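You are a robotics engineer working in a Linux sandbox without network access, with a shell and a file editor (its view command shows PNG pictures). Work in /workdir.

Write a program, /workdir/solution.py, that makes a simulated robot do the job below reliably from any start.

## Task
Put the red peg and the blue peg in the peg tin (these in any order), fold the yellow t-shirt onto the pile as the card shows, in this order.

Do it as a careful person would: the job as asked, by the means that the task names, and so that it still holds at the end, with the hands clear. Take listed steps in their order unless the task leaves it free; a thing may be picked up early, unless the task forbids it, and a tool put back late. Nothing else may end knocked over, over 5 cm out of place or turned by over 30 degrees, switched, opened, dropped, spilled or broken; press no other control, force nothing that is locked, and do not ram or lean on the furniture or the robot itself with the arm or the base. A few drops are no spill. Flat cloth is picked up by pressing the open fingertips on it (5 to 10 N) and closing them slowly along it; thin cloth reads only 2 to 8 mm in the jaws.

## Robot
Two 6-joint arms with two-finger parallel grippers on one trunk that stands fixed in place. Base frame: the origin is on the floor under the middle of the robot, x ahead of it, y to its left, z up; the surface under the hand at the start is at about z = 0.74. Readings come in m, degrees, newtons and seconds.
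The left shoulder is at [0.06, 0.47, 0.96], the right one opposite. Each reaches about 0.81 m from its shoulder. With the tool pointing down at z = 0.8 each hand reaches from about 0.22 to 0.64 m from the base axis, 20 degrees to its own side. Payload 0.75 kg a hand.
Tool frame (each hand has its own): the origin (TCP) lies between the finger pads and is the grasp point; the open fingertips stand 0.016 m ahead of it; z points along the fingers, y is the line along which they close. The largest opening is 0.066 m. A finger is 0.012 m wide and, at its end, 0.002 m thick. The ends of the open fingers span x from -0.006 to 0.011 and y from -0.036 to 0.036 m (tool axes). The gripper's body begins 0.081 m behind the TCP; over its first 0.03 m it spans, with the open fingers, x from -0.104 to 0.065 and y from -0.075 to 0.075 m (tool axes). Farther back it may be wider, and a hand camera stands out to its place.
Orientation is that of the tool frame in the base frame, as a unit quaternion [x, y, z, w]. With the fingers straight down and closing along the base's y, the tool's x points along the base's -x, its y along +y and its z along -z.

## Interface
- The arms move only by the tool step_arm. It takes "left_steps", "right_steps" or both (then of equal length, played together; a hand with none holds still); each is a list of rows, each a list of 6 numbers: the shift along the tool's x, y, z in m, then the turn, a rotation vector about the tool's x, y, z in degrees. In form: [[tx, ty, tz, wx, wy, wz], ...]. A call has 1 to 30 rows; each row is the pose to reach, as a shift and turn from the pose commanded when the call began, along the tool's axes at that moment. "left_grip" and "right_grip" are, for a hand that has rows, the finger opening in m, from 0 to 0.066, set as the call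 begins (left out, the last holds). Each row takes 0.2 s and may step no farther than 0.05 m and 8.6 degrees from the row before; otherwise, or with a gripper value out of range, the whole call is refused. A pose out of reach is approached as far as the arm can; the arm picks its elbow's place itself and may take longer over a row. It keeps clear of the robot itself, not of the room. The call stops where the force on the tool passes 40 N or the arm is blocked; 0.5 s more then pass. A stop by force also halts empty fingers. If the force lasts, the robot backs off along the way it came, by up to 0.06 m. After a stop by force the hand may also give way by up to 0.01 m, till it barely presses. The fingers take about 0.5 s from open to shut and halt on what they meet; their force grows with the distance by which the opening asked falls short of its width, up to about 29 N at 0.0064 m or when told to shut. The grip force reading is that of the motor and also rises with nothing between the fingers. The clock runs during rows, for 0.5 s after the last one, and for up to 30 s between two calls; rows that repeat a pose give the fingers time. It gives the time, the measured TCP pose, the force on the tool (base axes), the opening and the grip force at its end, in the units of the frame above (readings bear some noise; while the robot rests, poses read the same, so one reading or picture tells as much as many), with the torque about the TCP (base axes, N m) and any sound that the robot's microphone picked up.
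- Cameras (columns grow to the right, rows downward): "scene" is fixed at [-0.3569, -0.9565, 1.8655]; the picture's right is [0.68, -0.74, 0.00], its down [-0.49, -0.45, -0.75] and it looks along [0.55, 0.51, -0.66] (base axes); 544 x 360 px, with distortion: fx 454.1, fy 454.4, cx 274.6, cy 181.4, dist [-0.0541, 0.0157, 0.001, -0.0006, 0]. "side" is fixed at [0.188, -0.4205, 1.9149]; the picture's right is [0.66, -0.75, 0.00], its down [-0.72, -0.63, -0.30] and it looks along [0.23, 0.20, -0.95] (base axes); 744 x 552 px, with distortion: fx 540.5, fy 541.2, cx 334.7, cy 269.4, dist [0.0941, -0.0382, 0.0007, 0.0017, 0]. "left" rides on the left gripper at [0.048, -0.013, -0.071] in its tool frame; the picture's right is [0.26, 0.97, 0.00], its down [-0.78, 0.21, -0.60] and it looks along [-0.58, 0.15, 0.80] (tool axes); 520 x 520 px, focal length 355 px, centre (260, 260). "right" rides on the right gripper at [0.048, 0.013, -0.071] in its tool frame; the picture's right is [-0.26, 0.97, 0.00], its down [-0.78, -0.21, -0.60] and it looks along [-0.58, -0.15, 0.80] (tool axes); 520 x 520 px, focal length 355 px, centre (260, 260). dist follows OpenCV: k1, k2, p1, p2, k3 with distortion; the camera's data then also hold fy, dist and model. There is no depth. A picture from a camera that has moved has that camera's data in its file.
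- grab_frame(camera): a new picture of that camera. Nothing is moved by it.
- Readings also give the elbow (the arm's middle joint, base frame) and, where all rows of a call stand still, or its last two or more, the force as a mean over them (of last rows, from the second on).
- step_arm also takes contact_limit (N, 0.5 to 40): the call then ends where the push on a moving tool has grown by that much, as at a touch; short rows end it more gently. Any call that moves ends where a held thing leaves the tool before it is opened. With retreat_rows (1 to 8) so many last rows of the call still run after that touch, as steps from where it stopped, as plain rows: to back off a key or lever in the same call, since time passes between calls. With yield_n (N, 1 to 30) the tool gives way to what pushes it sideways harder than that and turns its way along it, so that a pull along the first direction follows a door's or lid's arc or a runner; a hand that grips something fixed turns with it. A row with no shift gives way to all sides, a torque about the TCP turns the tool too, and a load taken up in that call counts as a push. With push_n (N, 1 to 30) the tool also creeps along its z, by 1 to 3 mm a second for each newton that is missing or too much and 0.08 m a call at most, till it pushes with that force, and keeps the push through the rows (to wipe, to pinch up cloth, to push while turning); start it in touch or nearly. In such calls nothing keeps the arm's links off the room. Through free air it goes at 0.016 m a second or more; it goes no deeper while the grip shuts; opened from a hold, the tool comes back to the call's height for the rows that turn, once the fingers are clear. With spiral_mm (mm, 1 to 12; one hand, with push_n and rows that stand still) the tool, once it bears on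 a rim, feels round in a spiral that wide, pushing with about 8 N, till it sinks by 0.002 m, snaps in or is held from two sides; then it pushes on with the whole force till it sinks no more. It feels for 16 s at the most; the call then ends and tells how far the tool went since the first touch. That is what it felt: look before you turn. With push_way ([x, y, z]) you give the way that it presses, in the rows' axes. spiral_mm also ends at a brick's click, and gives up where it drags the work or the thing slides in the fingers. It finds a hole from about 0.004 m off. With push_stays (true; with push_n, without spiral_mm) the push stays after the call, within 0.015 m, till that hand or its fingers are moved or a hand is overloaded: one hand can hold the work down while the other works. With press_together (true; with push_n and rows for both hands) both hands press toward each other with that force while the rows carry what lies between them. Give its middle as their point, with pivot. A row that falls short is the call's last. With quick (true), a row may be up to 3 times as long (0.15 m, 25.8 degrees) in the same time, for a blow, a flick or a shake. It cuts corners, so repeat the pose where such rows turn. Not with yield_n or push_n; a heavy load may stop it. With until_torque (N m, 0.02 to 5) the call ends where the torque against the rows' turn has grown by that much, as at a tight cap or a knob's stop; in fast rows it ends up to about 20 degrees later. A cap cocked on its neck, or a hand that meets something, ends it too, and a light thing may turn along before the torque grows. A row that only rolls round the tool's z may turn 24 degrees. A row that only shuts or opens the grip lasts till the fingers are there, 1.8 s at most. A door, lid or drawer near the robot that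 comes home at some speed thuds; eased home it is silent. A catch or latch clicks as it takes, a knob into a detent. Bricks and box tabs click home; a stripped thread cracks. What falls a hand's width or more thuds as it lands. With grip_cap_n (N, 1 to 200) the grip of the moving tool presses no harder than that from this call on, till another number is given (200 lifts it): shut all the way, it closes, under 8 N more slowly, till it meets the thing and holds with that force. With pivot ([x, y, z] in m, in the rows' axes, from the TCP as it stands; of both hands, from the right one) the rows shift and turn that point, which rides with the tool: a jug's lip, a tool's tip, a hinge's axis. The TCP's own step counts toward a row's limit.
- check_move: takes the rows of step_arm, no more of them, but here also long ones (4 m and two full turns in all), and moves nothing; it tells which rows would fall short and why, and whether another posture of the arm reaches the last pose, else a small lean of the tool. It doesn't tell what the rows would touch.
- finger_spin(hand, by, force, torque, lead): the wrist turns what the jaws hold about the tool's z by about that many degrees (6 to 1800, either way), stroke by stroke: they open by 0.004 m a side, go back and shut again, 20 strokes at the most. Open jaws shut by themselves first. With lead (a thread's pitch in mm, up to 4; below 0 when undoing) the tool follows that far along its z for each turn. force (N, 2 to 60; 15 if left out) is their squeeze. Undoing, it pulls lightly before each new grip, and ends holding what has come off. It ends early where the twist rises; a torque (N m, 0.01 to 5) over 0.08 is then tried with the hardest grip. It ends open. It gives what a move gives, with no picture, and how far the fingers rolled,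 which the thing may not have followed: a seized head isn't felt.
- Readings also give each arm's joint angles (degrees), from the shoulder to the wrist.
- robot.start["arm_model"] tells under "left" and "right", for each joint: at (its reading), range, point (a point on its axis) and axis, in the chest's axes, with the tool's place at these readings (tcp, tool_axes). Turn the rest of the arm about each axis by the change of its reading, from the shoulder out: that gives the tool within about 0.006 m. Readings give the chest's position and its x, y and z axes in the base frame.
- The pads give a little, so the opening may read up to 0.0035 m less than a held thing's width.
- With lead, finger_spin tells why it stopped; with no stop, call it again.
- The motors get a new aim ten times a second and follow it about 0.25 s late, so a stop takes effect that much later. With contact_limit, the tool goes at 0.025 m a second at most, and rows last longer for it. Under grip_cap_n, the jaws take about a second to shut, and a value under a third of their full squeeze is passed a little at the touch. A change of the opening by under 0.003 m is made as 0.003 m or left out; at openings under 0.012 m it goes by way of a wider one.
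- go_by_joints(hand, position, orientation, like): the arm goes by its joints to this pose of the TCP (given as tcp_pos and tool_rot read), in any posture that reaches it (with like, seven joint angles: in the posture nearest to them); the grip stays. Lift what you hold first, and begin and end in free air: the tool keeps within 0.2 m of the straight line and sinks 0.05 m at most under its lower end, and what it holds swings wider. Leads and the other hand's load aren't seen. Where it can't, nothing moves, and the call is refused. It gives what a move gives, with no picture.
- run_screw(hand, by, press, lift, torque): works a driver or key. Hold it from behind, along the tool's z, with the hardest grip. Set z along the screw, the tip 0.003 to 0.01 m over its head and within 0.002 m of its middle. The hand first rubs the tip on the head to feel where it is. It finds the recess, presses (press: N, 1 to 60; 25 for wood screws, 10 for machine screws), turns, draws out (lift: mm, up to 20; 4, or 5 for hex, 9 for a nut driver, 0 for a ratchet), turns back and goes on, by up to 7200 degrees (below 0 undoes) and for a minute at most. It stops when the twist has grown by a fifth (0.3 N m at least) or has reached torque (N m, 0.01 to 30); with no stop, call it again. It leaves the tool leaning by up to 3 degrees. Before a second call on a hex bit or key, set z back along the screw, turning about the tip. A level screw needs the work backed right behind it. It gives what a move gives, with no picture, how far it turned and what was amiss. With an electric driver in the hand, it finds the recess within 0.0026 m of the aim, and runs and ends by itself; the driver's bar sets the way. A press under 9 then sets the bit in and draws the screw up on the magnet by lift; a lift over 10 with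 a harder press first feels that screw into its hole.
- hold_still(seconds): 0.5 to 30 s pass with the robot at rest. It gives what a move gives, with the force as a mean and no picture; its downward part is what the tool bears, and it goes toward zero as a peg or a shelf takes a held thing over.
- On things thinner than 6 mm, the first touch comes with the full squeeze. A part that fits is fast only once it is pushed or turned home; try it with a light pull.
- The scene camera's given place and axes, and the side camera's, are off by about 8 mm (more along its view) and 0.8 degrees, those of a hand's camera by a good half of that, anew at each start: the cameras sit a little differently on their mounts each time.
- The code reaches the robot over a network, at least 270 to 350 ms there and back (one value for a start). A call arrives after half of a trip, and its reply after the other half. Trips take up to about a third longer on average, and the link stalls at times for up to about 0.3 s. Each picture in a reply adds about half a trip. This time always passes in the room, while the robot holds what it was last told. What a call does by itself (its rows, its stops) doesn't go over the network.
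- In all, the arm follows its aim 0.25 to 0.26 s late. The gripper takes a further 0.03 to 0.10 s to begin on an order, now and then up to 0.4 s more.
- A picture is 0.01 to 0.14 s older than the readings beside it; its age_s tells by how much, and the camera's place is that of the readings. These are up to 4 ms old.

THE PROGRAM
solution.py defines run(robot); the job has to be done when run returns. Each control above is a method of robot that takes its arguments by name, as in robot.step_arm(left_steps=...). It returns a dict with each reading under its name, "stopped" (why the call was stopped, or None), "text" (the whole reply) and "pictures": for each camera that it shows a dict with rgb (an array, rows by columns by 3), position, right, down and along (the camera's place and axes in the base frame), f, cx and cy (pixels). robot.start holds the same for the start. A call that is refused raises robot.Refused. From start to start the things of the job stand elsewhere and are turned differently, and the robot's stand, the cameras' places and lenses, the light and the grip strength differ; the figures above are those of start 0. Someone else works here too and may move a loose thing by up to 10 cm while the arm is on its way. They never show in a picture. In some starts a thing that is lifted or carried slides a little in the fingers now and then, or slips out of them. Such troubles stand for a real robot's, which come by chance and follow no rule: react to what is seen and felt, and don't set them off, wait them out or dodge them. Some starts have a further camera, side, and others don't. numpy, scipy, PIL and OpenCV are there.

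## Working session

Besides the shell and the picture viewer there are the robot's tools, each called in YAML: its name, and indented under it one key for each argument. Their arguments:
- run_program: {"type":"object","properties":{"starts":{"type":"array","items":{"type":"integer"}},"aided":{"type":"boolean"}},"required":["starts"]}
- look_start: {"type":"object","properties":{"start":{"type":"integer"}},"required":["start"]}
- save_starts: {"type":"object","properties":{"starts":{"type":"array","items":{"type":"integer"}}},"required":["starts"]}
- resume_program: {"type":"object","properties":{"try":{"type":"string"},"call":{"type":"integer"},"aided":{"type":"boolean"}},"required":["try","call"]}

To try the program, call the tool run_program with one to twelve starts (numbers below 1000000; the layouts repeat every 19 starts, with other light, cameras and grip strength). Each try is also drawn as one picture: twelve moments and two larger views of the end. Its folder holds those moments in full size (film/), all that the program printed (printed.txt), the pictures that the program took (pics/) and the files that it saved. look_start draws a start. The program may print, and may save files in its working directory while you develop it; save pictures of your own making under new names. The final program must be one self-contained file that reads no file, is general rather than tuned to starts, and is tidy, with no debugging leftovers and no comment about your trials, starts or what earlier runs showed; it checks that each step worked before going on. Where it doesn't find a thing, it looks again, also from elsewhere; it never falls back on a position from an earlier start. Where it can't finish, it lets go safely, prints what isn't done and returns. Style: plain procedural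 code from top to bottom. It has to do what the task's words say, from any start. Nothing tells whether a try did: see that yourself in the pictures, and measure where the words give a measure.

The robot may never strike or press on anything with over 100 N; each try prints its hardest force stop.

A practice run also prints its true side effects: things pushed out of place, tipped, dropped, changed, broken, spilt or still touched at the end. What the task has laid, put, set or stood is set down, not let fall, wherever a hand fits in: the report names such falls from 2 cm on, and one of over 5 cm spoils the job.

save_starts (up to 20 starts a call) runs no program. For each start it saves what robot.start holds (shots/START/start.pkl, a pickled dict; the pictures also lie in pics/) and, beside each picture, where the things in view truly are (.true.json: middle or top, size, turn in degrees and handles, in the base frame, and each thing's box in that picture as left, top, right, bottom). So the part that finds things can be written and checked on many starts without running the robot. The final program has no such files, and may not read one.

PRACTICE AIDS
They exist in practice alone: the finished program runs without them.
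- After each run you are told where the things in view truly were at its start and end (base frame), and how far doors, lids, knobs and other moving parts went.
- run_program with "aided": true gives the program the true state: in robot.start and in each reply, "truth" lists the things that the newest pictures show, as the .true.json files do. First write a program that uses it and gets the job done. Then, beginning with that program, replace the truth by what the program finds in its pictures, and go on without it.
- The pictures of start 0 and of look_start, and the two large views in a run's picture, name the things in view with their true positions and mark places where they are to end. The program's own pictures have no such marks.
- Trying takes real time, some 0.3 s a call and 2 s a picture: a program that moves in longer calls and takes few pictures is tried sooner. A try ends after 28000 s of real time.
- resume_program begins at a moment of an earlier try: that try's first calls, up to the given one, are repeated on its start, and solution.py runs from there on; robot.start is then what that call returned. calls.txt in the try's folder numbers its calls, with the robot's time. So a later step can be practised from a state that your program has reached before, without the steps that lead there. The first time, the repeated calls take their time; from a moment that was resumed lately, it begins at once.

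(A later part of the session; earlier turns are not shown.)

```bash
cd /workdir; cat src/b_see.py src/d_pegs.py; cat sm.sh ks.py os_.py fin.py; ls runs 2>/dev/null | tail -3; ls
```

```text
# ---------------------------------------------------------------- plane geometry

def unit(angle):
    return np.array([np.cos(np.radians(angle)), np.sin(np.radians(angle))])


def wrap(angle, period=360.0):
    return (angle + period / 2) % period - period / 2


def bearing(vector):
    return float(np.degrees(np.arctan2(vector[1], vector[0])))


def to_base(pose, points):
    """Base x, y of points given in the frame of a pose (x, y, heading)."""
    return np.asarray(pose[:2]) + np.asarray(points, float) @ np.array([unit(pose[2]), unit(pose[2] + 90)])


def to_own(pose, points):
    return (np.asarray(points, float)[..., :2] - pose[:2]) @ np.array([unit(pose[2]), unit(pose[2] + 90)]).T


def turned(pose, point, angle):
    """A pose turned about a point of its own frame."""
    return np.array([*(to_base(pose, point) - to_base((0, 0, pose[2] + angle), point)), pose[2] + angle])


def at_height(xy, z):
    return np.array([xy[0], xy[1], z])


# ---------------------------------------------------------------- pictures

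def finger_outlines(hand):
    return [f if hand == "right" else f * [-1, 1] + [519, 0] for f in FINGERS]


def locate_fingers(hand, grey):
    """Pixel shift of each dark fingertip from its nominal place, from all pictures taken so far."""
    state.setdefault(hand + "_greys", []).append(grey)
    mean = np.mean(state[hand + "_greys"], 0)
    shifts = []
    for outline in finger_outlines(hand):
        col, row = outline[0]
        shape = cv2.fillPoly(np.zeros((121, 121), np.float32), [(outline - outline[0] + 60).astype(np.int32)], 1)
        edge = cv2.GaussianBlur(shape, (0, 0), 4) - cv2.GaussianBlur(shape, (0, 0), 1)
        match = cv2.matchTemplate(mean[row - 105:row + 106, col - 105:col + 106], edge - edge.mean(), cv2.TM_CCORR)
        _, best, _, place = cv2.minMaxLoc(match)
        shifts.append(np.array(place) - 45 if best > 0.1 * np.abs(edge).sum() else None)
    return None if any(s is None for s in shifts) else shifts


def wrist_error(hand, position, orientation):
    """The turn from the tool's orientation as it is read to the true one."""
    along = orientation[:, 2]
    across = at_height(unit(bearing(position - 0.2 * along - SHOULDER[hand]) + 90), 0)
    turn = np.radians(state.get(hand + "_error", np.zeros(3))) @ np.array([across, np.cross(across, along), along])
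    return Rotation.from_rotvec(turn).as_matrix()


def make_view(hand, picture, position, orientation):
    """A picture with its camera's place corrected by where the fingertips show, and its colour classes."""
    view = {"hand": hand, "tool": (position, orientation), "f": picture["f"], "centre": np.array([picture["cx"], picture["cy"]]),
            "axes": np.array([picture["right"], picture["down"], picture["along"]], float),
            "position": np.array(picture["position"], float), "rgb": picture["rgb"]}
    red, green, blue = cv2.split(cv2.GaussianBlur(picture["rgb"].astype(np.float32), (0, 0), 1.0) + 4)
    view["grey"] = np.log(red + green + blue)
    shifts = locate_fingers(hand, view["grey"])
    outlines = finger_outlines(hand)
    if shifts is not None:
        rows, moved = [], []
        for outline, shift, depth in zip(outlines, shifts, (0.1012, 0.0912)):
            x, y = (outline[0] + shift - view["centre"]) / view["f"]
            rows += [(-1, 0, x), (0, -1, y)]
            moved += list(shift * depth / view["f"])
        view["position"] += np.linalg.lstsq(np.array(rows), np.array(moved), rcond=None)[0] @ view["axes"]
        outlines = [o + s for o, s in zip(outlines, shifts)]
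    free = np.ones(picture["rgb"].shape[:2], np.uint8)
    for outline in outlines:
        cv2.fillPoly(free, [outline.astype(np.int32)], 0)
    free = cv2.erode(free, np.ones((17, 17) if shifts is not None else (61, 61), np.uint8))
    warm, gold = np.log(red / green), np.log(green / blue)
    lit = np.maximum(np.maximum(red, green), blue) > 30
    view["free"] = free.astype(np.float32)
    for name, mask in (("yellow", lit & (gold - 0.7 * warm > 0.4) & (warm > -0.02) & (gold > 0.5)),
                       ("red", lit & (warm > 0.55) & (warm - gold > 0.4)),
                       ("blue", lit & (warm + gold < -0.08) & (gold < 0)),
                       ("cool", lit & (warm + gold < 0.15)),
                       ("green", (warm < 0.1) & (gold > 0) & (red < 190) & (gold - warm > 0.06) & (gold < 0.6))):
        view[name] = np.where(mask, 1, -1).astype(np.float32) * view["free"]
    return view


def sample(view, layer, points, z):
    """A layer of the picture at base points x, y on the height z; 0 where it doesn't show them."""
    tcp, turn = view["tool"][0], wrist_error(view["hand"], *view["tool"])
    points = np.concatenate([points, np.full(points.shape[:-1] + (1,), z)], -1)
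    rays = ((points - tcp) @ turn + tcp - view["position"]) @ view["axes"].T
    pixels = (view["centre"] - 0.5 + view["f"] * rays[..., :2] / np.maximum(rays[..., 2:], 1e-3)).astype(np.float32)
    return cv2.remap(view[layer], np.clip(pixels, -9, 9999), None, cv2.INTER_LINEAR)


def plane(pose, reach, step):
    """A grid of base points around a pose, along its axes, and the same in its own frame."""
    reach = np.broadcast_to(reach, 2)
    own = np.stack(np.meshgrid(*[np.arange(-round(r / step), round(r / step) + 1) * step for r in reach],
                               indexing="ij"), -1)
    return to_base(pose, own), own


def search_outline(view, layer, outline, z, guess, shift, turns, step, left_of=-1.0):
    """Best pose of an outline within `shift` of a guess, turned by one of `turns`.

    Only its part left of `left_of` counts.  Also gives how well the picture agrees with it (-1 to 1)
    and the share of it that the picture shows.
    """
    margin = 0.02
    half = np.round((np.abs(outline).max(0) + margin) / step).astype(int)
    inside = np.zeros(2 * half + 1, np.uint8)
    cv2.fillPoly(inside, [np.round((outline / step + half)[:, ::-1] * 16).astype(np.int32)], 1, shift=4)
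    around = cv2.distanceTransform(1 - inside, cv2.DIST_L2, 3) < margin / step
    shape = np.where(inside > 0, 1, -1.0 * around).astype(np.float32)
    shape[:, (np.arange(shape.shape[1]) - half[1]) * step < left_of] = 0
    best = None
    for heading in guess[2] + np.array(turns, float):
        points, _ = plane((guess[0], guess[1], heading), (half + round(shift / step)) * step, step)
        seen = sample(view, layer, points, z)
        agree = cv2.matchTemplate(seen, shape, cv2.TM_CCORR)
        shown = cv2.matchTemplate(np.abs(seen), np.abs(shape), cv2.TM_CCORR)
        _, score, _, (col, row) = cv2.minMaxLoc(agree - (0.5 if shift > 0.05 else 0.9) * shown)
        if best is None or score > best[0]:
            best = (score, np.array([*points[row + half[0], col + half[1]], heading]), agree[row, col], shown[row, col])
    return best[1], best[2] / max(best[3], 1), best[3] / np.abs(shape).sum()


def fit_outline(views, layer, outline, z, pose, left_of=-1.0, may_turn=True, wrists=([],)):
    """Pulls an outline from a nearby pose onto the edges in the views.

    With first guesses `wrists`, the wrist's error (pitch, side, roll) is fitted along with it and kept.
    """
    edge = np.concatenate([np.linspace(a, b, int(np.linalg.norm(b - a) / 0.004) + 2)[:-1]
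                           for a, b in zip(outline, np.roll(outline, -1, 0))])
    edge = edge[edge[:, 1] > left_of]
    for view in views:
        mask = (view[layer] > 0).astype(np.uint8)
        view["distance"] = cv2.distanceTransform(mask, cv2.DIST_L2, 5) - cv2.distanceTransform(1 - mask, cv2.DIST_L2, 5)
        view["clear"] = cv2.erode(view["free"], np.ones((9, 9)), borderValue=0)

    def posed(values):
        if len(values) > 3:
            state[views[0]["hand"] + "_error"] = values[3:]
        return pose + values[:3] * [0.01, 0.01, may_turn]

    def misfit(values):
        points = to_base(posed(values), edge)[None]
        return np.concatenate([sample(v, "distance", points, z)[0] * (sample(v, "clear", points, z)[0] > 0.99)
                               * (v["position"][2] - z) / 0.4 for v in views] + [0.3 * values])

    def slopes(values):
        return np.stack([misfit(values + d) - misfit(values - d) for d in 0.1 * np.eye(len(values))], 1) / 0.2

    fits = []
    for wrist in wrists:
        rough = least_squares(misfit, np.append(np.zeros(3), wrist), slopes, loss="cauchy", f_scale=8, max_nfev=30)
        fits.append(least_squares(misfit, rough.x, slopes, loss="cauchy", f_scale=2, max_nfev=30))
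    return posed(min(fits, key=lambda fit: fit.cost).x)


def calibrate(views, far, near, layer, outline, z):
    """Finds the wrist's error from an outline that seems to lie at `far` in the first view, from high up,
    and at `near` in the second, from close by.  Gives its true pose.
    """
    hand, high, low = views[0]["hand"], views[0]["tool"][0], views[1]["tool"][0]
    lean = np.degrees((far - near)[:2] / (high[2] - low[2]))
    azimuth = bearing(high - SHOULDER[hand])
    wrist = state.get(hand + "_error", np.zeros(3)) + [lean @ unit(azimuth), lean @ unit(azimuth + 90), 0]
    guesses = [wrist] + [wrist * [0.5, 1, 1] + [0, 0, roll] for roll in (-4, 4)]
    return fit_outline(views, layer, outline, z, near, wrists=guesses)


def blobs(view, layer, z, centre, reach, step=0.002):
    """The connected patches of one colour around a place, as arrays of base points, largest first."""
    points, _ = plane((centre[0], centre[1], 0), reach, step)
    mask = cv2.morphologyEx((sample(view, layer, points, z) > 0).astype(np.uint8), cv2.MORPH_OPEN, np.ones((3, 3)))
    count, labels = cv2.connectedComponents(mask)
    return sorted((points[labels == k] for k in range(1, count)), key=len, reverse=True)


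def find_shirt(view, left_of=-1.0):
    """Pose of the open shirt or of its left part (middle of the hem, heading to the collar), or None."""
    pose = search_outline(view, "yellow", SHIRT, TABLE, (0.3, -0.25, 0), 0.3, range(-40, 41, 5), 0.006, left_of)[0]
    pose, agree, shown = search_outline(view, "yellow", SHIRT, TABLE, pose, 0.05, range(-16, 17, 2), 0.004, left_of)
    return fit_outline([view], "yellow", SHIRT, TABLE + 0.002, pose, left_of) if agree > 0.75 and shown > 0.45 else None


def find_sleeve(view, shirt, side, turns=(0,)):
    """The pose of a shirt whose sleeve would lie as it does in a close view, or None."""
    fits = [search_outline(view, "yellow", SHIRT, TABLE + 0.002, turned(shirt, SLEEVE_GRIP * [1, side], angle), 0.05, [0], 0.002)
            for angle in turns]
    pose, agree, _ = max(fits, key=lambda fit: fit[1])
    return fit_outline([view], "yellow", SHIRT, TABLE + 0.002, pose, may_turn=len(turns) > 1) if agree > 0.8 else None


def measure_cloth(view, z, guess):
    """The rectangle round the yellow cloth near a pose: its middle and heading, its size, and the cloth's points."""
    view["printed"] = np.maximum(view["yellow"], view["red"])
    patches = blobs(view, "printed", z, guess, 0.32)
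    if not patches or len(patches[0]) < 3000:
        return None
    best = None
    for heading in guess[2] + np.arange(-30, 30.1, 0.5):
        low, high = np.percentile(to_own(np.array([0, 0, heading]), patches[0]), (1, 99), axis=0)
        if best is None or np.prod(high - low) < np.prod(best[1]):
            best = np.array([*to_base((0, 0, heading), (low + high) / 2), heading]), high - low
    return best[0], best[1] / 0.98, patches[0]


def edge_offset(view, point, outward, z):
    """How far beyond a point, in the direction `outward`, the yellow cloth ends; None if that doesn't show."""
    points, own = plane((point[0], point[1], outward), (0.045, 0.015), 0.001)
    profile = sample(view, "yellow", points, z).mean(1)
    end = int(np.argmax(np.cumsum(profile)))
    return own[end, 0, 0] if profile[:end].sum() > 5 and profile[end:].sum() < -5 else None


def find_pile(view):
    """Pose of the folded shirt on top of the pile (middle, heading to the collar), or None."""
    z = PILE_TOP - 0.008
    pose = search_outline(view, "cool", FOLDED, z, (0.45, -0.6, 0), 0.35, range(-90, 90, 6), 0.006)[0]
    turns = [half + turn for half in (0, 180) for turn in range(-6, 7)]
    pose, agree, shown = search_outline(view, "cool", FOLDED, z, pose, 0.02, turns, 0.002)
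    pose[2] = wrap(pose[2])
    return fit_outline([view], "cool", FOLDED, z, pose) if agree > 0.7 and shown > 0.5 else None


def find_tin(view, near, reach):
    """Pose of the tin's rim, or None."""
    pose = search_outline(view, "green", TIN, TIN_RIM, (near[0], near[1], 0), reach, range(0, 180, 8), 0.004)[0]
    pose, agree, shown = search_outline(view, "green", TIN, TIN_RIM, pose, 0.012, range(-8, 9), 0.001)
    return pose if agree > 0.5 and shown > 0.45 else None


def find_peg(view, colour, near, reach):
    """Pose of a peg (middle, heading to its head) found by its coloured head and its two legs, or None."""
    z = PEG_TOP - 0.003
    heads = [b for b in blobs(view, colour, z, near, reach, 0.001) if 250 < len(b) < 1500]
    if not heads:
        return None
    head = heads[0]
    middle = head.mean(0)
    axis = bearing(np.linalg.eigh(np.cov(head.T))[1][:, 1])
    across = np.arange(-12, 13) * 0.001
    legs = np.cos(np.pi * (np.abs(across) - 0.004) / 0.004) * (np.abs(across) < 0.009)
    legs -= legs.mean()
    best = None
    for heading in [axis + half + turn for half in (0, 180) for turn in range(-16, 17, 2)]:
        points, _ = plane((*(middle - 0.043 * unit(heading)), heading), (0.02, 0.015), 0.001)
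        shown = sample(view, "free", points, z).min(1) > 0.99
        if shown.sum() > 12:
            profile = np.median(sample(view, "grey", points, z)[shown], 0)
            score = np.correlate(profile, legs).max()
            if best is None or score > best[0]:
                best = (score, heading)
    if best is None or best[0] < 1.0:
        return None
    return np.array([*(middle - 0.027 * unit(best[1])), best[1]])


# ---------------------------------------------------------------- pegs

PEG_AREA = ((0.44, 0.12), (0.25, 0.36))         # middle and half size of the left hand's part of the table
PEG_LOOKOUTS = [(0.38, 0.15), (0.36, 0.0), (0.38, 0.28), (0.33, -0.1), (0.52, 0.1), (0.3, 0.1), (0.52, 0.3)]


def grip_over(point, axis, like=None):
    """An orientation of the left hand that closes across an axis at a point; None if out of reach."""
    outward = bearing(point - SHOULDER["left"])
    middle = outward if like is None else outward + np.clip(wrap(like - outward), -60, 60)
    heading = middle + wrap(axis - middle, 180)
    for angle in range(0, 31, 3):
        for direction in (outward, 180):
            orientation = leaning(facing(heading), direction, angle)
            if all(feasible("left", *tips_at(point + UP * z, orientation)) for z in (-0.004, 0.07)):
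                return orientation
    return None


def heading_of(orientation):
    return bearing(orientation[:, 1]) - 90


def locate_tin(hint=None):
    """Finds the tin from above, then from close by.  Gives its pose and the close view, or None."""
    for spot in ([] if hint is None else [hint[:2]]) + PEG_LOOKOUTS:
        tin = find_tin(look("left", at_height(spot, TABLE), 0.4), PEG_AREA[0], 0.33)
        for _ in range(3):
            orientation = None if tin is None else grip_over(at_height(tin, TIN_RIM), tin[2])
            if orientation is None:
                break
            view = hover("left", at_height(tin[:2] + 0.035 * orientation[:2, 0], TIN_RIM), orientation, 0.07)
            before, tin = tin, find_tin(view, tin, 0.12)
            if tin is not None and np.linalg.norm(tin[:2] - before[:2]) < 0.025:
                return tin, view
    return None


def in_tin(view, colour, tin):
    return any(len(head) > 60 and np.all(np.abs(to_own(tin, head.mean(0))) < (0.066, 0.033))
               for head in blobs(view, colour, PEG_TOP + 0.002, tin, 0.1, 0.001))


def locate_peg(colour, hint=None):
    """Finds a peg from above, then from just over it.  Gives its pose, or None."""
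    for spot in ([] if hint is None else [hint[:2]]) + PEG_LOOKOUTS:
        peg = find_peg(look("left", at_height(spot, TABLE), 0.38), colour, *PEG_AREA)
        for _ in range(3):
            orientation = None if peg is None else grip_over(at_height(peg, TABLE), peg[2])
            if orientation is None:
                break
            view = hover("left", at_height(peg[:2] + 0.025 * unit(heading_of(orientation) + 180), TABLE), orientation, 0.065)
            before, peg = peg, find_peg(view, colour, peg, 0.15)
            if peg is not None and np.linalg.norm(peg[:2] - before[:2]) < 0.02:
                return peg
    return None


def lower_to(point, orientation, grip=None):
    """Brings the left hand's fingertips down to a point, allowing for how the arm trails its command."""
    move("left", [tips_at(point + UP * 0.04, orientation)], step=0.03, grip=grip)
    trail = state["left"][0] - reading("left")[0]
    move("left", [tips_at(point + UP * 0.02 + 0.7 * trail, orientation)], step=0.015)
    trail = 0.3 * trail + 0.7 * (state["left"][0] - reading("left")[0])
    move("left", [tips_at(point + trail, orientation)], step=0.01)


def holds_peg():
    return 0.008 < gap("left") < 0.022


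def carry_peg(peg, tin, side):
    """Takes a peg by its middle and lays it along one side of the tin.  Gives the place where that ended."""
    grasp = grip_over(at_height(peg, TABLE), peg[2], heading_of(aim("left")[1]))
    if grasp is None:
        return peg
    lower_to(at_height(peg, TABLE + 0.003), grasp, grip=0.042)
    move("left", [], grip=0.0, hold=2)
    slot = at_height(to_base(tin, (0, 0.011 * side)), TABLE + 0.009)
    release = grip_over(slot, tin[2], heading_of(grasp))
    if holds_peg() and release is not None:
        dip = 0.045 * abs((release @ grasp.T @ at_height(unit(peg[2]), 0))[2])
        high = TIN_RIM + 0.032 + dip
        move("left", [tips_at(at_height(peg, high), grasp)], step=0.02)
        if holds_peg():
            move("left", [tips_at(at_height(slot, high), release)], step=0.03)
        if holds_peg():
            lower_to(slot + UP * dip, release)
            move("left", [], grip=gap("left") + 0.011, hold=1)
    position, orientation = reading("left")[0], aim("left")[1]
    move("left", [(position - lag("left") + UP * 0.07, orientation)], step=0.02, grip=max(gap("left"), 0.025))
    return position


def put_pegs_in_tin():
    """Gives the colours of the pegs that are not seen in the tin at the end."""
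    missing, tin, hints = ["red", "blue"], None, {}
    for attempt in range(9):
        found = locate_tin(tin)
        if found is None:
            break
        tin, view = found
        if attempt == 0:
            above = look("left", at_height(tin, TABLE), 0.42)
            seeming = find_tin(above, tin, 0.08)
            if seeming is not None:
                tin = calibrate([above, view], seeming, tin, "green", TIN, TIN_RIM)
        missing = [colour for colour in ("red", "blue") if not in_tin(view, colour, tin)]
        if not missing or attempt == 8:
            break
        colour = missing[attempt // 3 % len(missing)]
        peg = locate_peg(colour, hints.get(colour))
        if peg is not None:
            others = blobs(view, "blue" if colour == "red" else "red", PEG_TOP, tin, 0.06, 0.001)
            side = -np.sign(to_own(tin, others[0].mean(0))[1]) if others and len(missing) == 1 else 1
            hints[colour] = carry_peg(peg, tin, side)
    return missing
# sm.sh RUN : one line per try
for d in $(ls -d runs/$1_* | sort -t t -k3 -n); do echo ${d##*start} $(grep -h -E "VARIANT" $d/log.txt | cut -c1-10) $(grep -h -E "^HEMTILT|^TURN|FINAL" $d/log.txt | cut -c1-48) stops $(grep -c STOP $d/log.txt) slides $(grep -c " slide" $d/log.txt); done
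# ks.py MOD lay:variant ... : fresh start numbers
import sys,glob
used={int(d.split('start')[-1]) for d in glob.glob('runs/*_start*')}; m=int(sys.argv[1]); out=[]
for a in sys.argv[2:]:
    l,n=map(int,a.split(':')); k=next(k for k in range(912,99999) if k%19==l and k//19%m==n and k not in used); used.add(k); out.append(k)
print(out)
# os_.py RUN tags [H] [cols] [starts] : sheet of the dumped pictures
import sys,glob,re
from tools import *
run=sys.argv[1]; tags=sys.argv[2].split(','); H=int(sys.argv[3]) if len(sys.argv)>3 else 300; cols=int(sys.argv[4]) if len(sys.argv)>4 else 6
only=sys.argv[5].split(',') if len(sys.argv)>5 else None
ims=[];lab=[]
for d in sorted([d for r in run.split(',') for d in glob.glob(f'runs/{r}_*')],key=lambda d:[int(x) for x in re.findall(r'\d+',d)]):
    if only and d.split('start')[-1] not in only: continue
    for t in tags:
        f=sorted(glob.glob(f'{d}/o*_{t.rstrip("0")}.png'))
        ims.append(np.array(Image.open(f[0 if t.endswith('0') else -1]).convert('RGB')) if f else np.zeros((340,100,3),np.uint8)); lab.append(d.split('start')[-1]+' '+t)
ims=[cv2.resize(i,(int(i.shape[1]*H/i.shape[0]),H),interpolation=cv2.INTER_AREA) for i in ims]
for i,l in zip(ims,lab): cv2.putText(i,l,(2,12),0,0.42,(0,255,0),1,cv2.LINE_AA)
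rows=[np.hstack(ims[i:i+cols]) for i in range(0,len(ims),cols)]; W=max(r.shape[1] for r in rows)
Image.fromarray(np.vstack([np.pad(r,((0,0),(0,W-r.shape[1]),(0,0))) for r in rows])).save('v/a.png')
# fin.py RUN starts [cols]: last right-camera picture, enlarged top view with the pile's true outline
import sys
from rp import *
ims=[]
ks=sys.argv[2].split(',') if len(sys.argv)>2 and sys.argv[2]!='all' else sorted((d.split('start')[-1] for d in glob.glob(f'runs/{sys.argv[1]}_*')),key=int)
cols=int(sys.argv[3]) if len(sys.argv)>3 else 4
for k in ks:
    d=f'runs/{sys.argv[1]}_start{k}'; L=open(d+'/log.txt').read().split('\n'); l=[l for l in L if 'measure_cloth' in l and '0.7940' in l]
    if not l: continue
    l=l[-1]; n=int(re.search(r'#(\d+)',l).group(1)); p=[float(x) for x in re.search(r'\[(.*?)\]',l).group(1).split()]
    state.clear(); v=vw(d,n); im=top(v,p,(0.14,0.13),PILE_TOP+.008,0.0007,outl=[(to_base(p,np.array([(1,1),(1,-1),(-1,-1),(-1,1)])*[.1145,.0945]),(0,0,255))]); cv2.putText(im,k,(2,14),0,0.5,(0,255,0),1); ims.append(im)
while len(ims)%cols: ims.append(ims[0]*0)
cv2.imwrite('v/a.png',np.vstack([np.hstack(ims[i:i+cols]) for i in range(0,len(ims),cols)])[...,::-1])
024_start961
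024_start978
024_start990
apex.py
build.sh
cstat.py
exp
fin.py
ks.py
os_.py
pics
pt.py
rp.py
rs.py
runs
shots
show.py
show2.py
sm.sh
solution.py
src
start0
sv.py
t1.py
t10.py
t11.py
t12.py
t13.py
t14.py
t2.py
t3.py
t4.py
t5.py
t6.py
t7.py
t8.py
t9.py
tools.py
v
var
```

```bash
cd /workdir; bash sm.sh 023; python3 os_.py 023 packet0,final 300 8
```

```text
942 VARIANT 1 HEMTILT 7 0.267 TURN 0 12 FINAL [-4. 3.] -1.0 [216. 192.] 0.942 stops 1 slides 1
973 VARIANT 3 HEMTILT 7 0.274 TURN 0 30 FINAL [ 2. -6.] 0.5 [207. 181.] 0.918 stops 0 slides 1
981 VARIANT 3 HEMTILT 7 0.276 TURN 0 30 FINAL [-17. 5.] 7.5 [217. 183.] 0.823 stops 1 slides 1
997 VARIANT 4 HEMTILT 7 0.296 TURN 9 0 FINAL [-5. 2.] 3.5 [217. 189.] 0.929 stops 1 slides 1
1002 VARIANT 4 HEMTILT 7 0.271 TURN 0 12 FINAL [-3. 2.] -1.5 [222. 192.] 0.945 stops 0 slides 1
1013 VARIANT 5 HEMTILT 7 0.296 TURN 6 6 FINAL [-7. 11.] 2.0 [223. 192.] 0.843 stops 1 slides 1
1033 VARIANT 6 HEMTILT 7 0.273 TURN 0 30 FINAL [-5. -0.] -5.5 [209. 183.] 0.834 stops 1 slides 1
1053 VARIANT 7 HEMTILT 7 0.274 TURN 0 30 FINAL [4. 7.] -16.0 [210. 205.] 0.858 stops 1 slides 1
1082 VARIANT 0 HEMTILT 7 0.352 TURN 9 0 FINAL [ 3. -17.] 2.0 [219. 182.] 0.889 stops 0 slides 1
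1086 VARIANT 1 HEMTILT 7 0.293 TURN 3 6 FINAL [-8. -7.] 0.5 [221. 175.] 0.858 stops 1 slides 1
1104 VARIANT 2 HEMTILT 7 0.271 TURN 0 30 FINAL [-2. 5.] -2.0 [219. 191.] 0.816 stops 1 slides 1
1178 VARIANT 6 HEMTILT 7 0.255 TURN 0 30 FINAL [-0. -1.] 1.5 [218. 186.] 0.85 stops 1 slides 1
```

View /workdir/v/a.png

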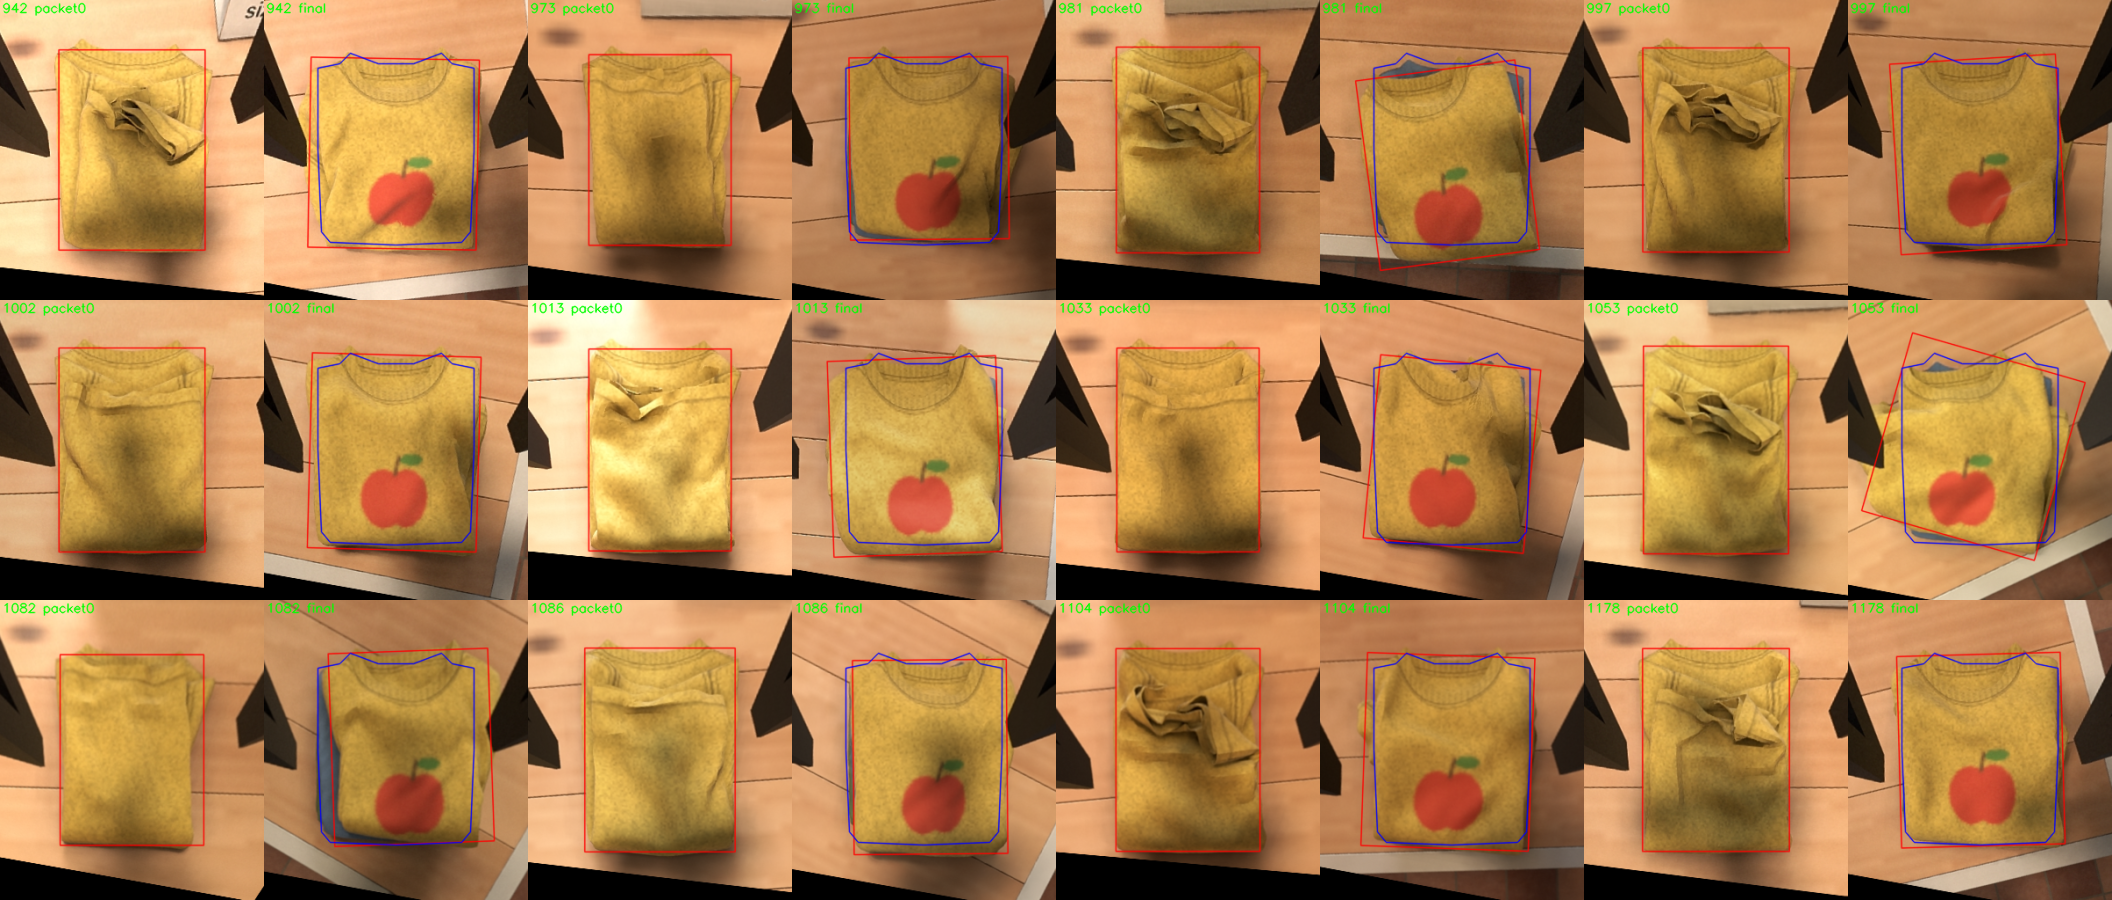

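```bash
cd /workdir; bash sm.sh 024; bash sm.sh 022; sed -n '/turn_onto_pile\|TURN/,$p' runs/024_start949/log.txt | tail -12; grep -n "" runs/024_start949/log.txt | tail -42 | cut -c1-170
```

```text
917 VARIANT 0 HEMTILT 1 0.242 TURN 0 18 FINAL [ 3. -1.] -3.0 [216. 180.] 0.95 stops 0 slides 1
919 VARIANT 0 HEMTILT 7 0.271 TURN 0 18 FINAL [-20. -2.] 3.0 [219. 171.] 0.932 stops 1 slides 1
928 VARIANT 0 HEMTILT 7 0.271 TURN 0 18 FINAL [-14. 1.] 0.5 [209. 180.] 0.94 stops 3 slides 2
943 VARIANT 1 HEMTILT 7 0.272 TURN 0 18 FINAL [-10. -8.] 2.0 [213. 168.] 0.819 stops 1 slides 1
946 VARIANT 1 HEMTILT 7 0.274 TURN 0 18 FINAL [-7. 4.] -4.0 [217. 181.] 0.91 stops 4 slides 2
949 VARIANT 1 HEMTILT 7 0.348 TURN 3 0 FINAL [ -0. -23.] 1.0 [224. 172.] 0.792 stops 3 slides 1
953 VARIANT 0 HEMTILT 7 0.296 stops 4 slides 1
961 VARIANT 0 HEMTILT 7 0.271 TURN 0 18 FINAL [-1. -4.] -2.0 [227. 186.] 0.824 stops 3 slides 2
978 VARIANT 1 HEMTILT 7 0.296 TURN 9 0 FINAL [-19. -13.] 8.0 [207. 179.] 0.941 stops 2 slides 1
990 VARIANT 0 HEMTILT 7 0.268 TURN 0 18 FINAL [-17. -5.] -2.0 [216. 175.] 0.924 stops 1 slides 1
1015 VARIANT 1 HEMTILT 7 0.274 TURN 0 18 FINAL [-12. -7.] 4.0 [217. 187.] 0.912 stops 1 slides 1
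1046 VARIANT 1 HEMTILT 7 0.273 TURN 0 18 FINAL [-17. 9.] 1.5 [216. 181.] 0.839 stops 4 slides 4
921 VARIANT 0 HEMTILT 7 0.297 TURN 9 0 FINAL [0. 1.] -1.5 [228. 172.] 0.95 stops 1 slides 1
923 VARIANT 0 HEMTILT 7 0.27 TURN 0 12 FINAL [-8. 1.] 2.0 [222. 187.] 0.801 stops 0 slides 1
939 VARIANT 1 HEMTILT 9 0.276 TURN 0 12 FINAL [-10. 3.] 0.5 [233. 176.] 0.952 stops 0 slides 1
954 VARIANT 2 HEMTILT 7 0.268 TURN 0 12 FINAL [-3. 2.] -3.5 [221. 183.] 0.855 stops 0 slides 1
962 VARIANT 2 HEMTILT 7 0.271 TURN 0 12 FINAL [-11. -4.] 0.0 [216. 171.] 0.821 stops 1 slides 1
975 VARIANT 3 HEMTILT 9 0.293 TURN 6 6 FINAL [-5. -6.] 2.0 [216. 182.] 0.811 stops 0 slides 1
976 VARIANT 3 HEMTILT 9 0.274 TURN 0 12 FINAL [-1. -2.] -5.0 [227. 172.] 0.954 stops 0 slides 1
982 VARIANT 3 HEMTILT 9 0.272 TURN 0 6 FINAL [ -5. -11.] 6.0 [231. 175.] 0.834 stops 2 slides 1
988 VARIANT 0 HEMTILT 7 0.269 TURN 0 12 FINAL [-20. 12.] 6.5 [210. 185.] 0.838 stops 1 slides 1
1010 VARIANT 1 HEMTILT 9 0.295 TURN 0 0 FINAL [ 0. -1.] 5.5 [214. 179.] 0.85 stops 1 slides 1
1044 VARIANT 2 HEMTILT 7 0.345 TURN 0 0 FINAL [ 5. -13.] 0.5 [235. 174.] 0.821 stops 0 slides 1
1088 VARIANT 1 HEMTILT 5 0.264 TURN 0 12 FINAL [-4. 1.] 6.5 [228. 176.] 0.843 stops 0 slides 1
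TURN 3 0
      mv t=198.1 #117 p=[ 0.5392 -0.72    0.8127] d=[-3  3 -3] F=[-11.5, 7.0, 2.6] gap=0.0072  
      mv t=200.1 #118 p=[ 0.5655 -0.7623  0.824 ] d=[ 0  1 -2] F=[-8.9, 4.7, 0.7] gap=0.0353  
      mv t=201.4 #119 p=[ 0.5623 -0.7618  0.8342] d=[ -3   2 -22] F=[12.5, -7.1, -3.0] gap=0.0353  
201.4 #119 turn_onto_pile([ 0.468 -0.435 26.234],0.1626,[ 0.512 -0.669 29.826]) -> True
      mv t=203.5 #120 p=[ 0.4852 -0.657   1.0379] d=[  4  -1 -16] F=[2.0, -0.5, -3.4] gap=0.066  
FINAL [ -0. -23.] 1.0 [224. 172.] 0.792
203.5 #121 measure_cloth(view,0.7940,[ 0.512 -0.669 29.826]) -> ([ 0.524 -0.69  30.826],[0.224 0.172],#)
99:      mv t=141.6 #84 p=[ 0.6823 -0.2851  0.793 ] d=[-2  2 -1] F=[-10.4, -3.7, 2.0] gap=0.0247  
100:      mv t=143.0 #85 p=[ 0.6823 -0.2846  0.8082] d=[ -2   3 -16] F=[16.7, 6.0, -2.4] gap=0.0247  
101:143.0 #85 fold_hem_up([ 0.568 -0.295 -0.565],0.4259) -> True
102:      mv t=146.3 #86 p=[ 0.5761 -0.2837  0.9464] d=[  2   1 -15] F=[17.7, 6.1, 1.2] gap=0.066  
103:      mv t=148.7 #88 p=[ 0.6446 -0.2929  0.8173] d=[-1  3  1] F=[2.2, 1.4, 2.9] gap=0.066  
104:      mv t=150.5 #89 p=[ 0.6496 -0.2924  0.7768] d=[0 0 0] F=[-6.2, -1.6, 3.4] gap=0.066 STOP Noneright hand out of reach, approached as far as the arm can: row 5 (ro
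105:      mv t=152.6 #90 p=[ 0.5774 -0.2887  0.9435] d=[  3  -4 -17] F=[1.9, 0.1, -4.5] gap=0.066  
106:      mv t=154.9 #92 p=[ 0.6468 -0.288   0.82  ] d=[ 2 -2  4] F=[-5.9, -1.7, 2.0] gap=0.066  
107:      mv t=156.8 #93 p=[ 0.65   -0.2871  0.7766] d=[0 0 0] F=[-1.0, -0.1, 3.9] gap=0.066 STOP Noneright hand out of reach, approached as far as the arm can: row 5 (ro
108:      mv t=157.8 #94 p=[ 0.6399 -0.311   0.7937] d=[ -5  -5 -22] F=[15.6, 4.1, -3.7] gap=0.066  
109:      mv t=161.2 #95 p=[ 0.7591 -0.3361  0.7748] d=[ -6   1 -25] F=[17.5, 6.2, -6.3] gap=0.066  
110:      mv t=163.8 #96 p=[ 0.5752 -0.2891  0.9555] d=[ 1 -4 -5] F=[-10.6, -4.0, -3.8] gap=0.066  
111:      mv t=165.3 #98 p=[ 0.5647 -0.2869  0.9711] d=[  4  -4 -16] F=[18.1, 7.2, 2.3] gap=0.066  
112:165.3 #99 measure_cloth(view,0.7520,[ 0.678 -0.297 -0.565]) -> ([ 0.748 -0.333  0.935],[0.219 0.162],#)
113:      mv t=168.2 #100 p=[ 0.7376 -0.3342  0.8019] d=[ 0 -2 -2] F=[0.7, 0.2, 2.6] gap=0.066  
114:      mv t=169.8 #101 p=[ 0.7404 -0.3342  0.7672] d=[ 3 -2  9] F=[0.9, 0.8, 8.7] gap=0.066  
115:      mv t=173.8 #102 p=[ 0.4727 -0.4322  0.7677] d=[11  6  6] F=[8.2, 3.3, 8.3] gap=0.066  
116:      mv t=175.1 #103 p=[ 0.4605 -0.4398  0.7985] d=[-2 -1 -9] F=[6.0, 0.7, -4.5] gap=0.066  
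117:175.1 #103 slide([ 0.748 -0.333  0.935],[ 0.47  -0.436 30.234],0,0,0.0060) -> None
118:      mv t=177.1 #104 p=[ 0.4376 -0.4285  1.0081] d=[ 0 -4 -4] F=[-9.3, -0.7, -2.7] gap=0.066  
119:177.1 #105 measure_cloth(view,0.7520,[ 0.47  -0.436 30.234]) -> ([ 0.468 -0.435 26.234],[0.228 0.163],#)
120:      mv t=179.7 #106 p=[ 0.4901 -0.6573  0.9915] d=[ 0  1 -3] F=[-12.5, 3.1, -4.7] gap=0.066  
121:179.7 #107 find_pile(view) -> [ 0.512 -0.669 29.826]
122:      mv t=183.2 #108 p=[ 0.4372 -0.3723  0.8249] d=[ 1 -1  4] F=[2.1, 1.7, 3.3] gap=0.066  
123:183.2 #109 edge_offset(view,[ 0.432 -0.362  0.741],116.2337,0.7480) -> -0.0100
124:      mv t=184.8 #110 p=[ 0.4448 -0.387   0.8022] d=[1 0 5] F=[1.4, 1.5, 2.0] gap=0.066  
125:      mv t=186.1 #111 p=[ 0.4442 -0.3875  0.7822] d=[1 0 3] F=[0.7, 0.2, 2.8] gap=0.066  
126:      mv t=187.5 #112 p=[ 0.4439 -0.3872  0.7725] d=[1 0 8] F=[-1.8, 0.9, 15.2] gap=0.0655  
127:187.5 #112 press([ 0.444 -0.387  0.767],#,5.5000) -> [-0.     0.    -0.002]
128:      mv t=189.1 #113 p=[ 0.4447 -0.3888  0.7693] d=[0 1 7] F=[-9.1, -1.2, 19.6] gap=0.0497  
129:      mv t=190.1 #114 p=[ 0.4438 -0.3874  0.7668] d=[-2  5  4] F=[-4.1, 1.5, 11.3] gap=0.0348  
130:      mv t=191.6 #115 p=[ 0.4451 -0.3893  0.7647] d=[-2  5  4] F=[-4.8, 1.9, 12.5] gap=0.0206  
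131:      mv t=193.1 #116 p=[ 0.449  -0.3944  0.7653] d=[1 3 7] F=[-6.7, -1.0, 17.2] gap=0.0077  
132:193.1 #116 pinch_edge[..] -> [ 0.451 -0.399  0.741]
133:TURN 3 0
134:      mv t=198.1 #117 p=[ 0.5392 -0.72    0.8127] d=[-3  3 -3] F=[-11.5, 7.0, 2.6] gap=0.0072  
135:      mv t=200.1 #118 p=[ 0.5655 -0.7623  0.824 ] d=[ 0  1 -2] F=[-8.9, 4.7, 0.7] gap=0.0353  
136:      mv t=201.4 #119 p=[ 0.5623 -0.7618  0.8342] d=[ -3   2 -22] F=[12.5, -7.1, -3.0] gap=0.0353  
137:201.4 #119 turn_onto_pile([ 0.468 -0.435 26.234],0.1626,[ 0.512 -0.669 29.826]) -> True
138:      mv t=203.5 #120 p=[ 0.4852 -0.657   1.0379] d=[  4  -1 -16] F=[2.0, -0.5, -3.4] gap=0.066  
139:FINAL [ -0. -23.] 1.0 [224. 172.] 0.792
140:203.5 #121 measure_cloth(view,0.7940,[ 0.512 -0.669 29.826]) -> ([ 0.524 -0.69  30.826],[0.224 0.172],#)
```

```bash
cd /workdir; python3 os_.py 024 rakeA 420 4
```

```text
(no output)
```

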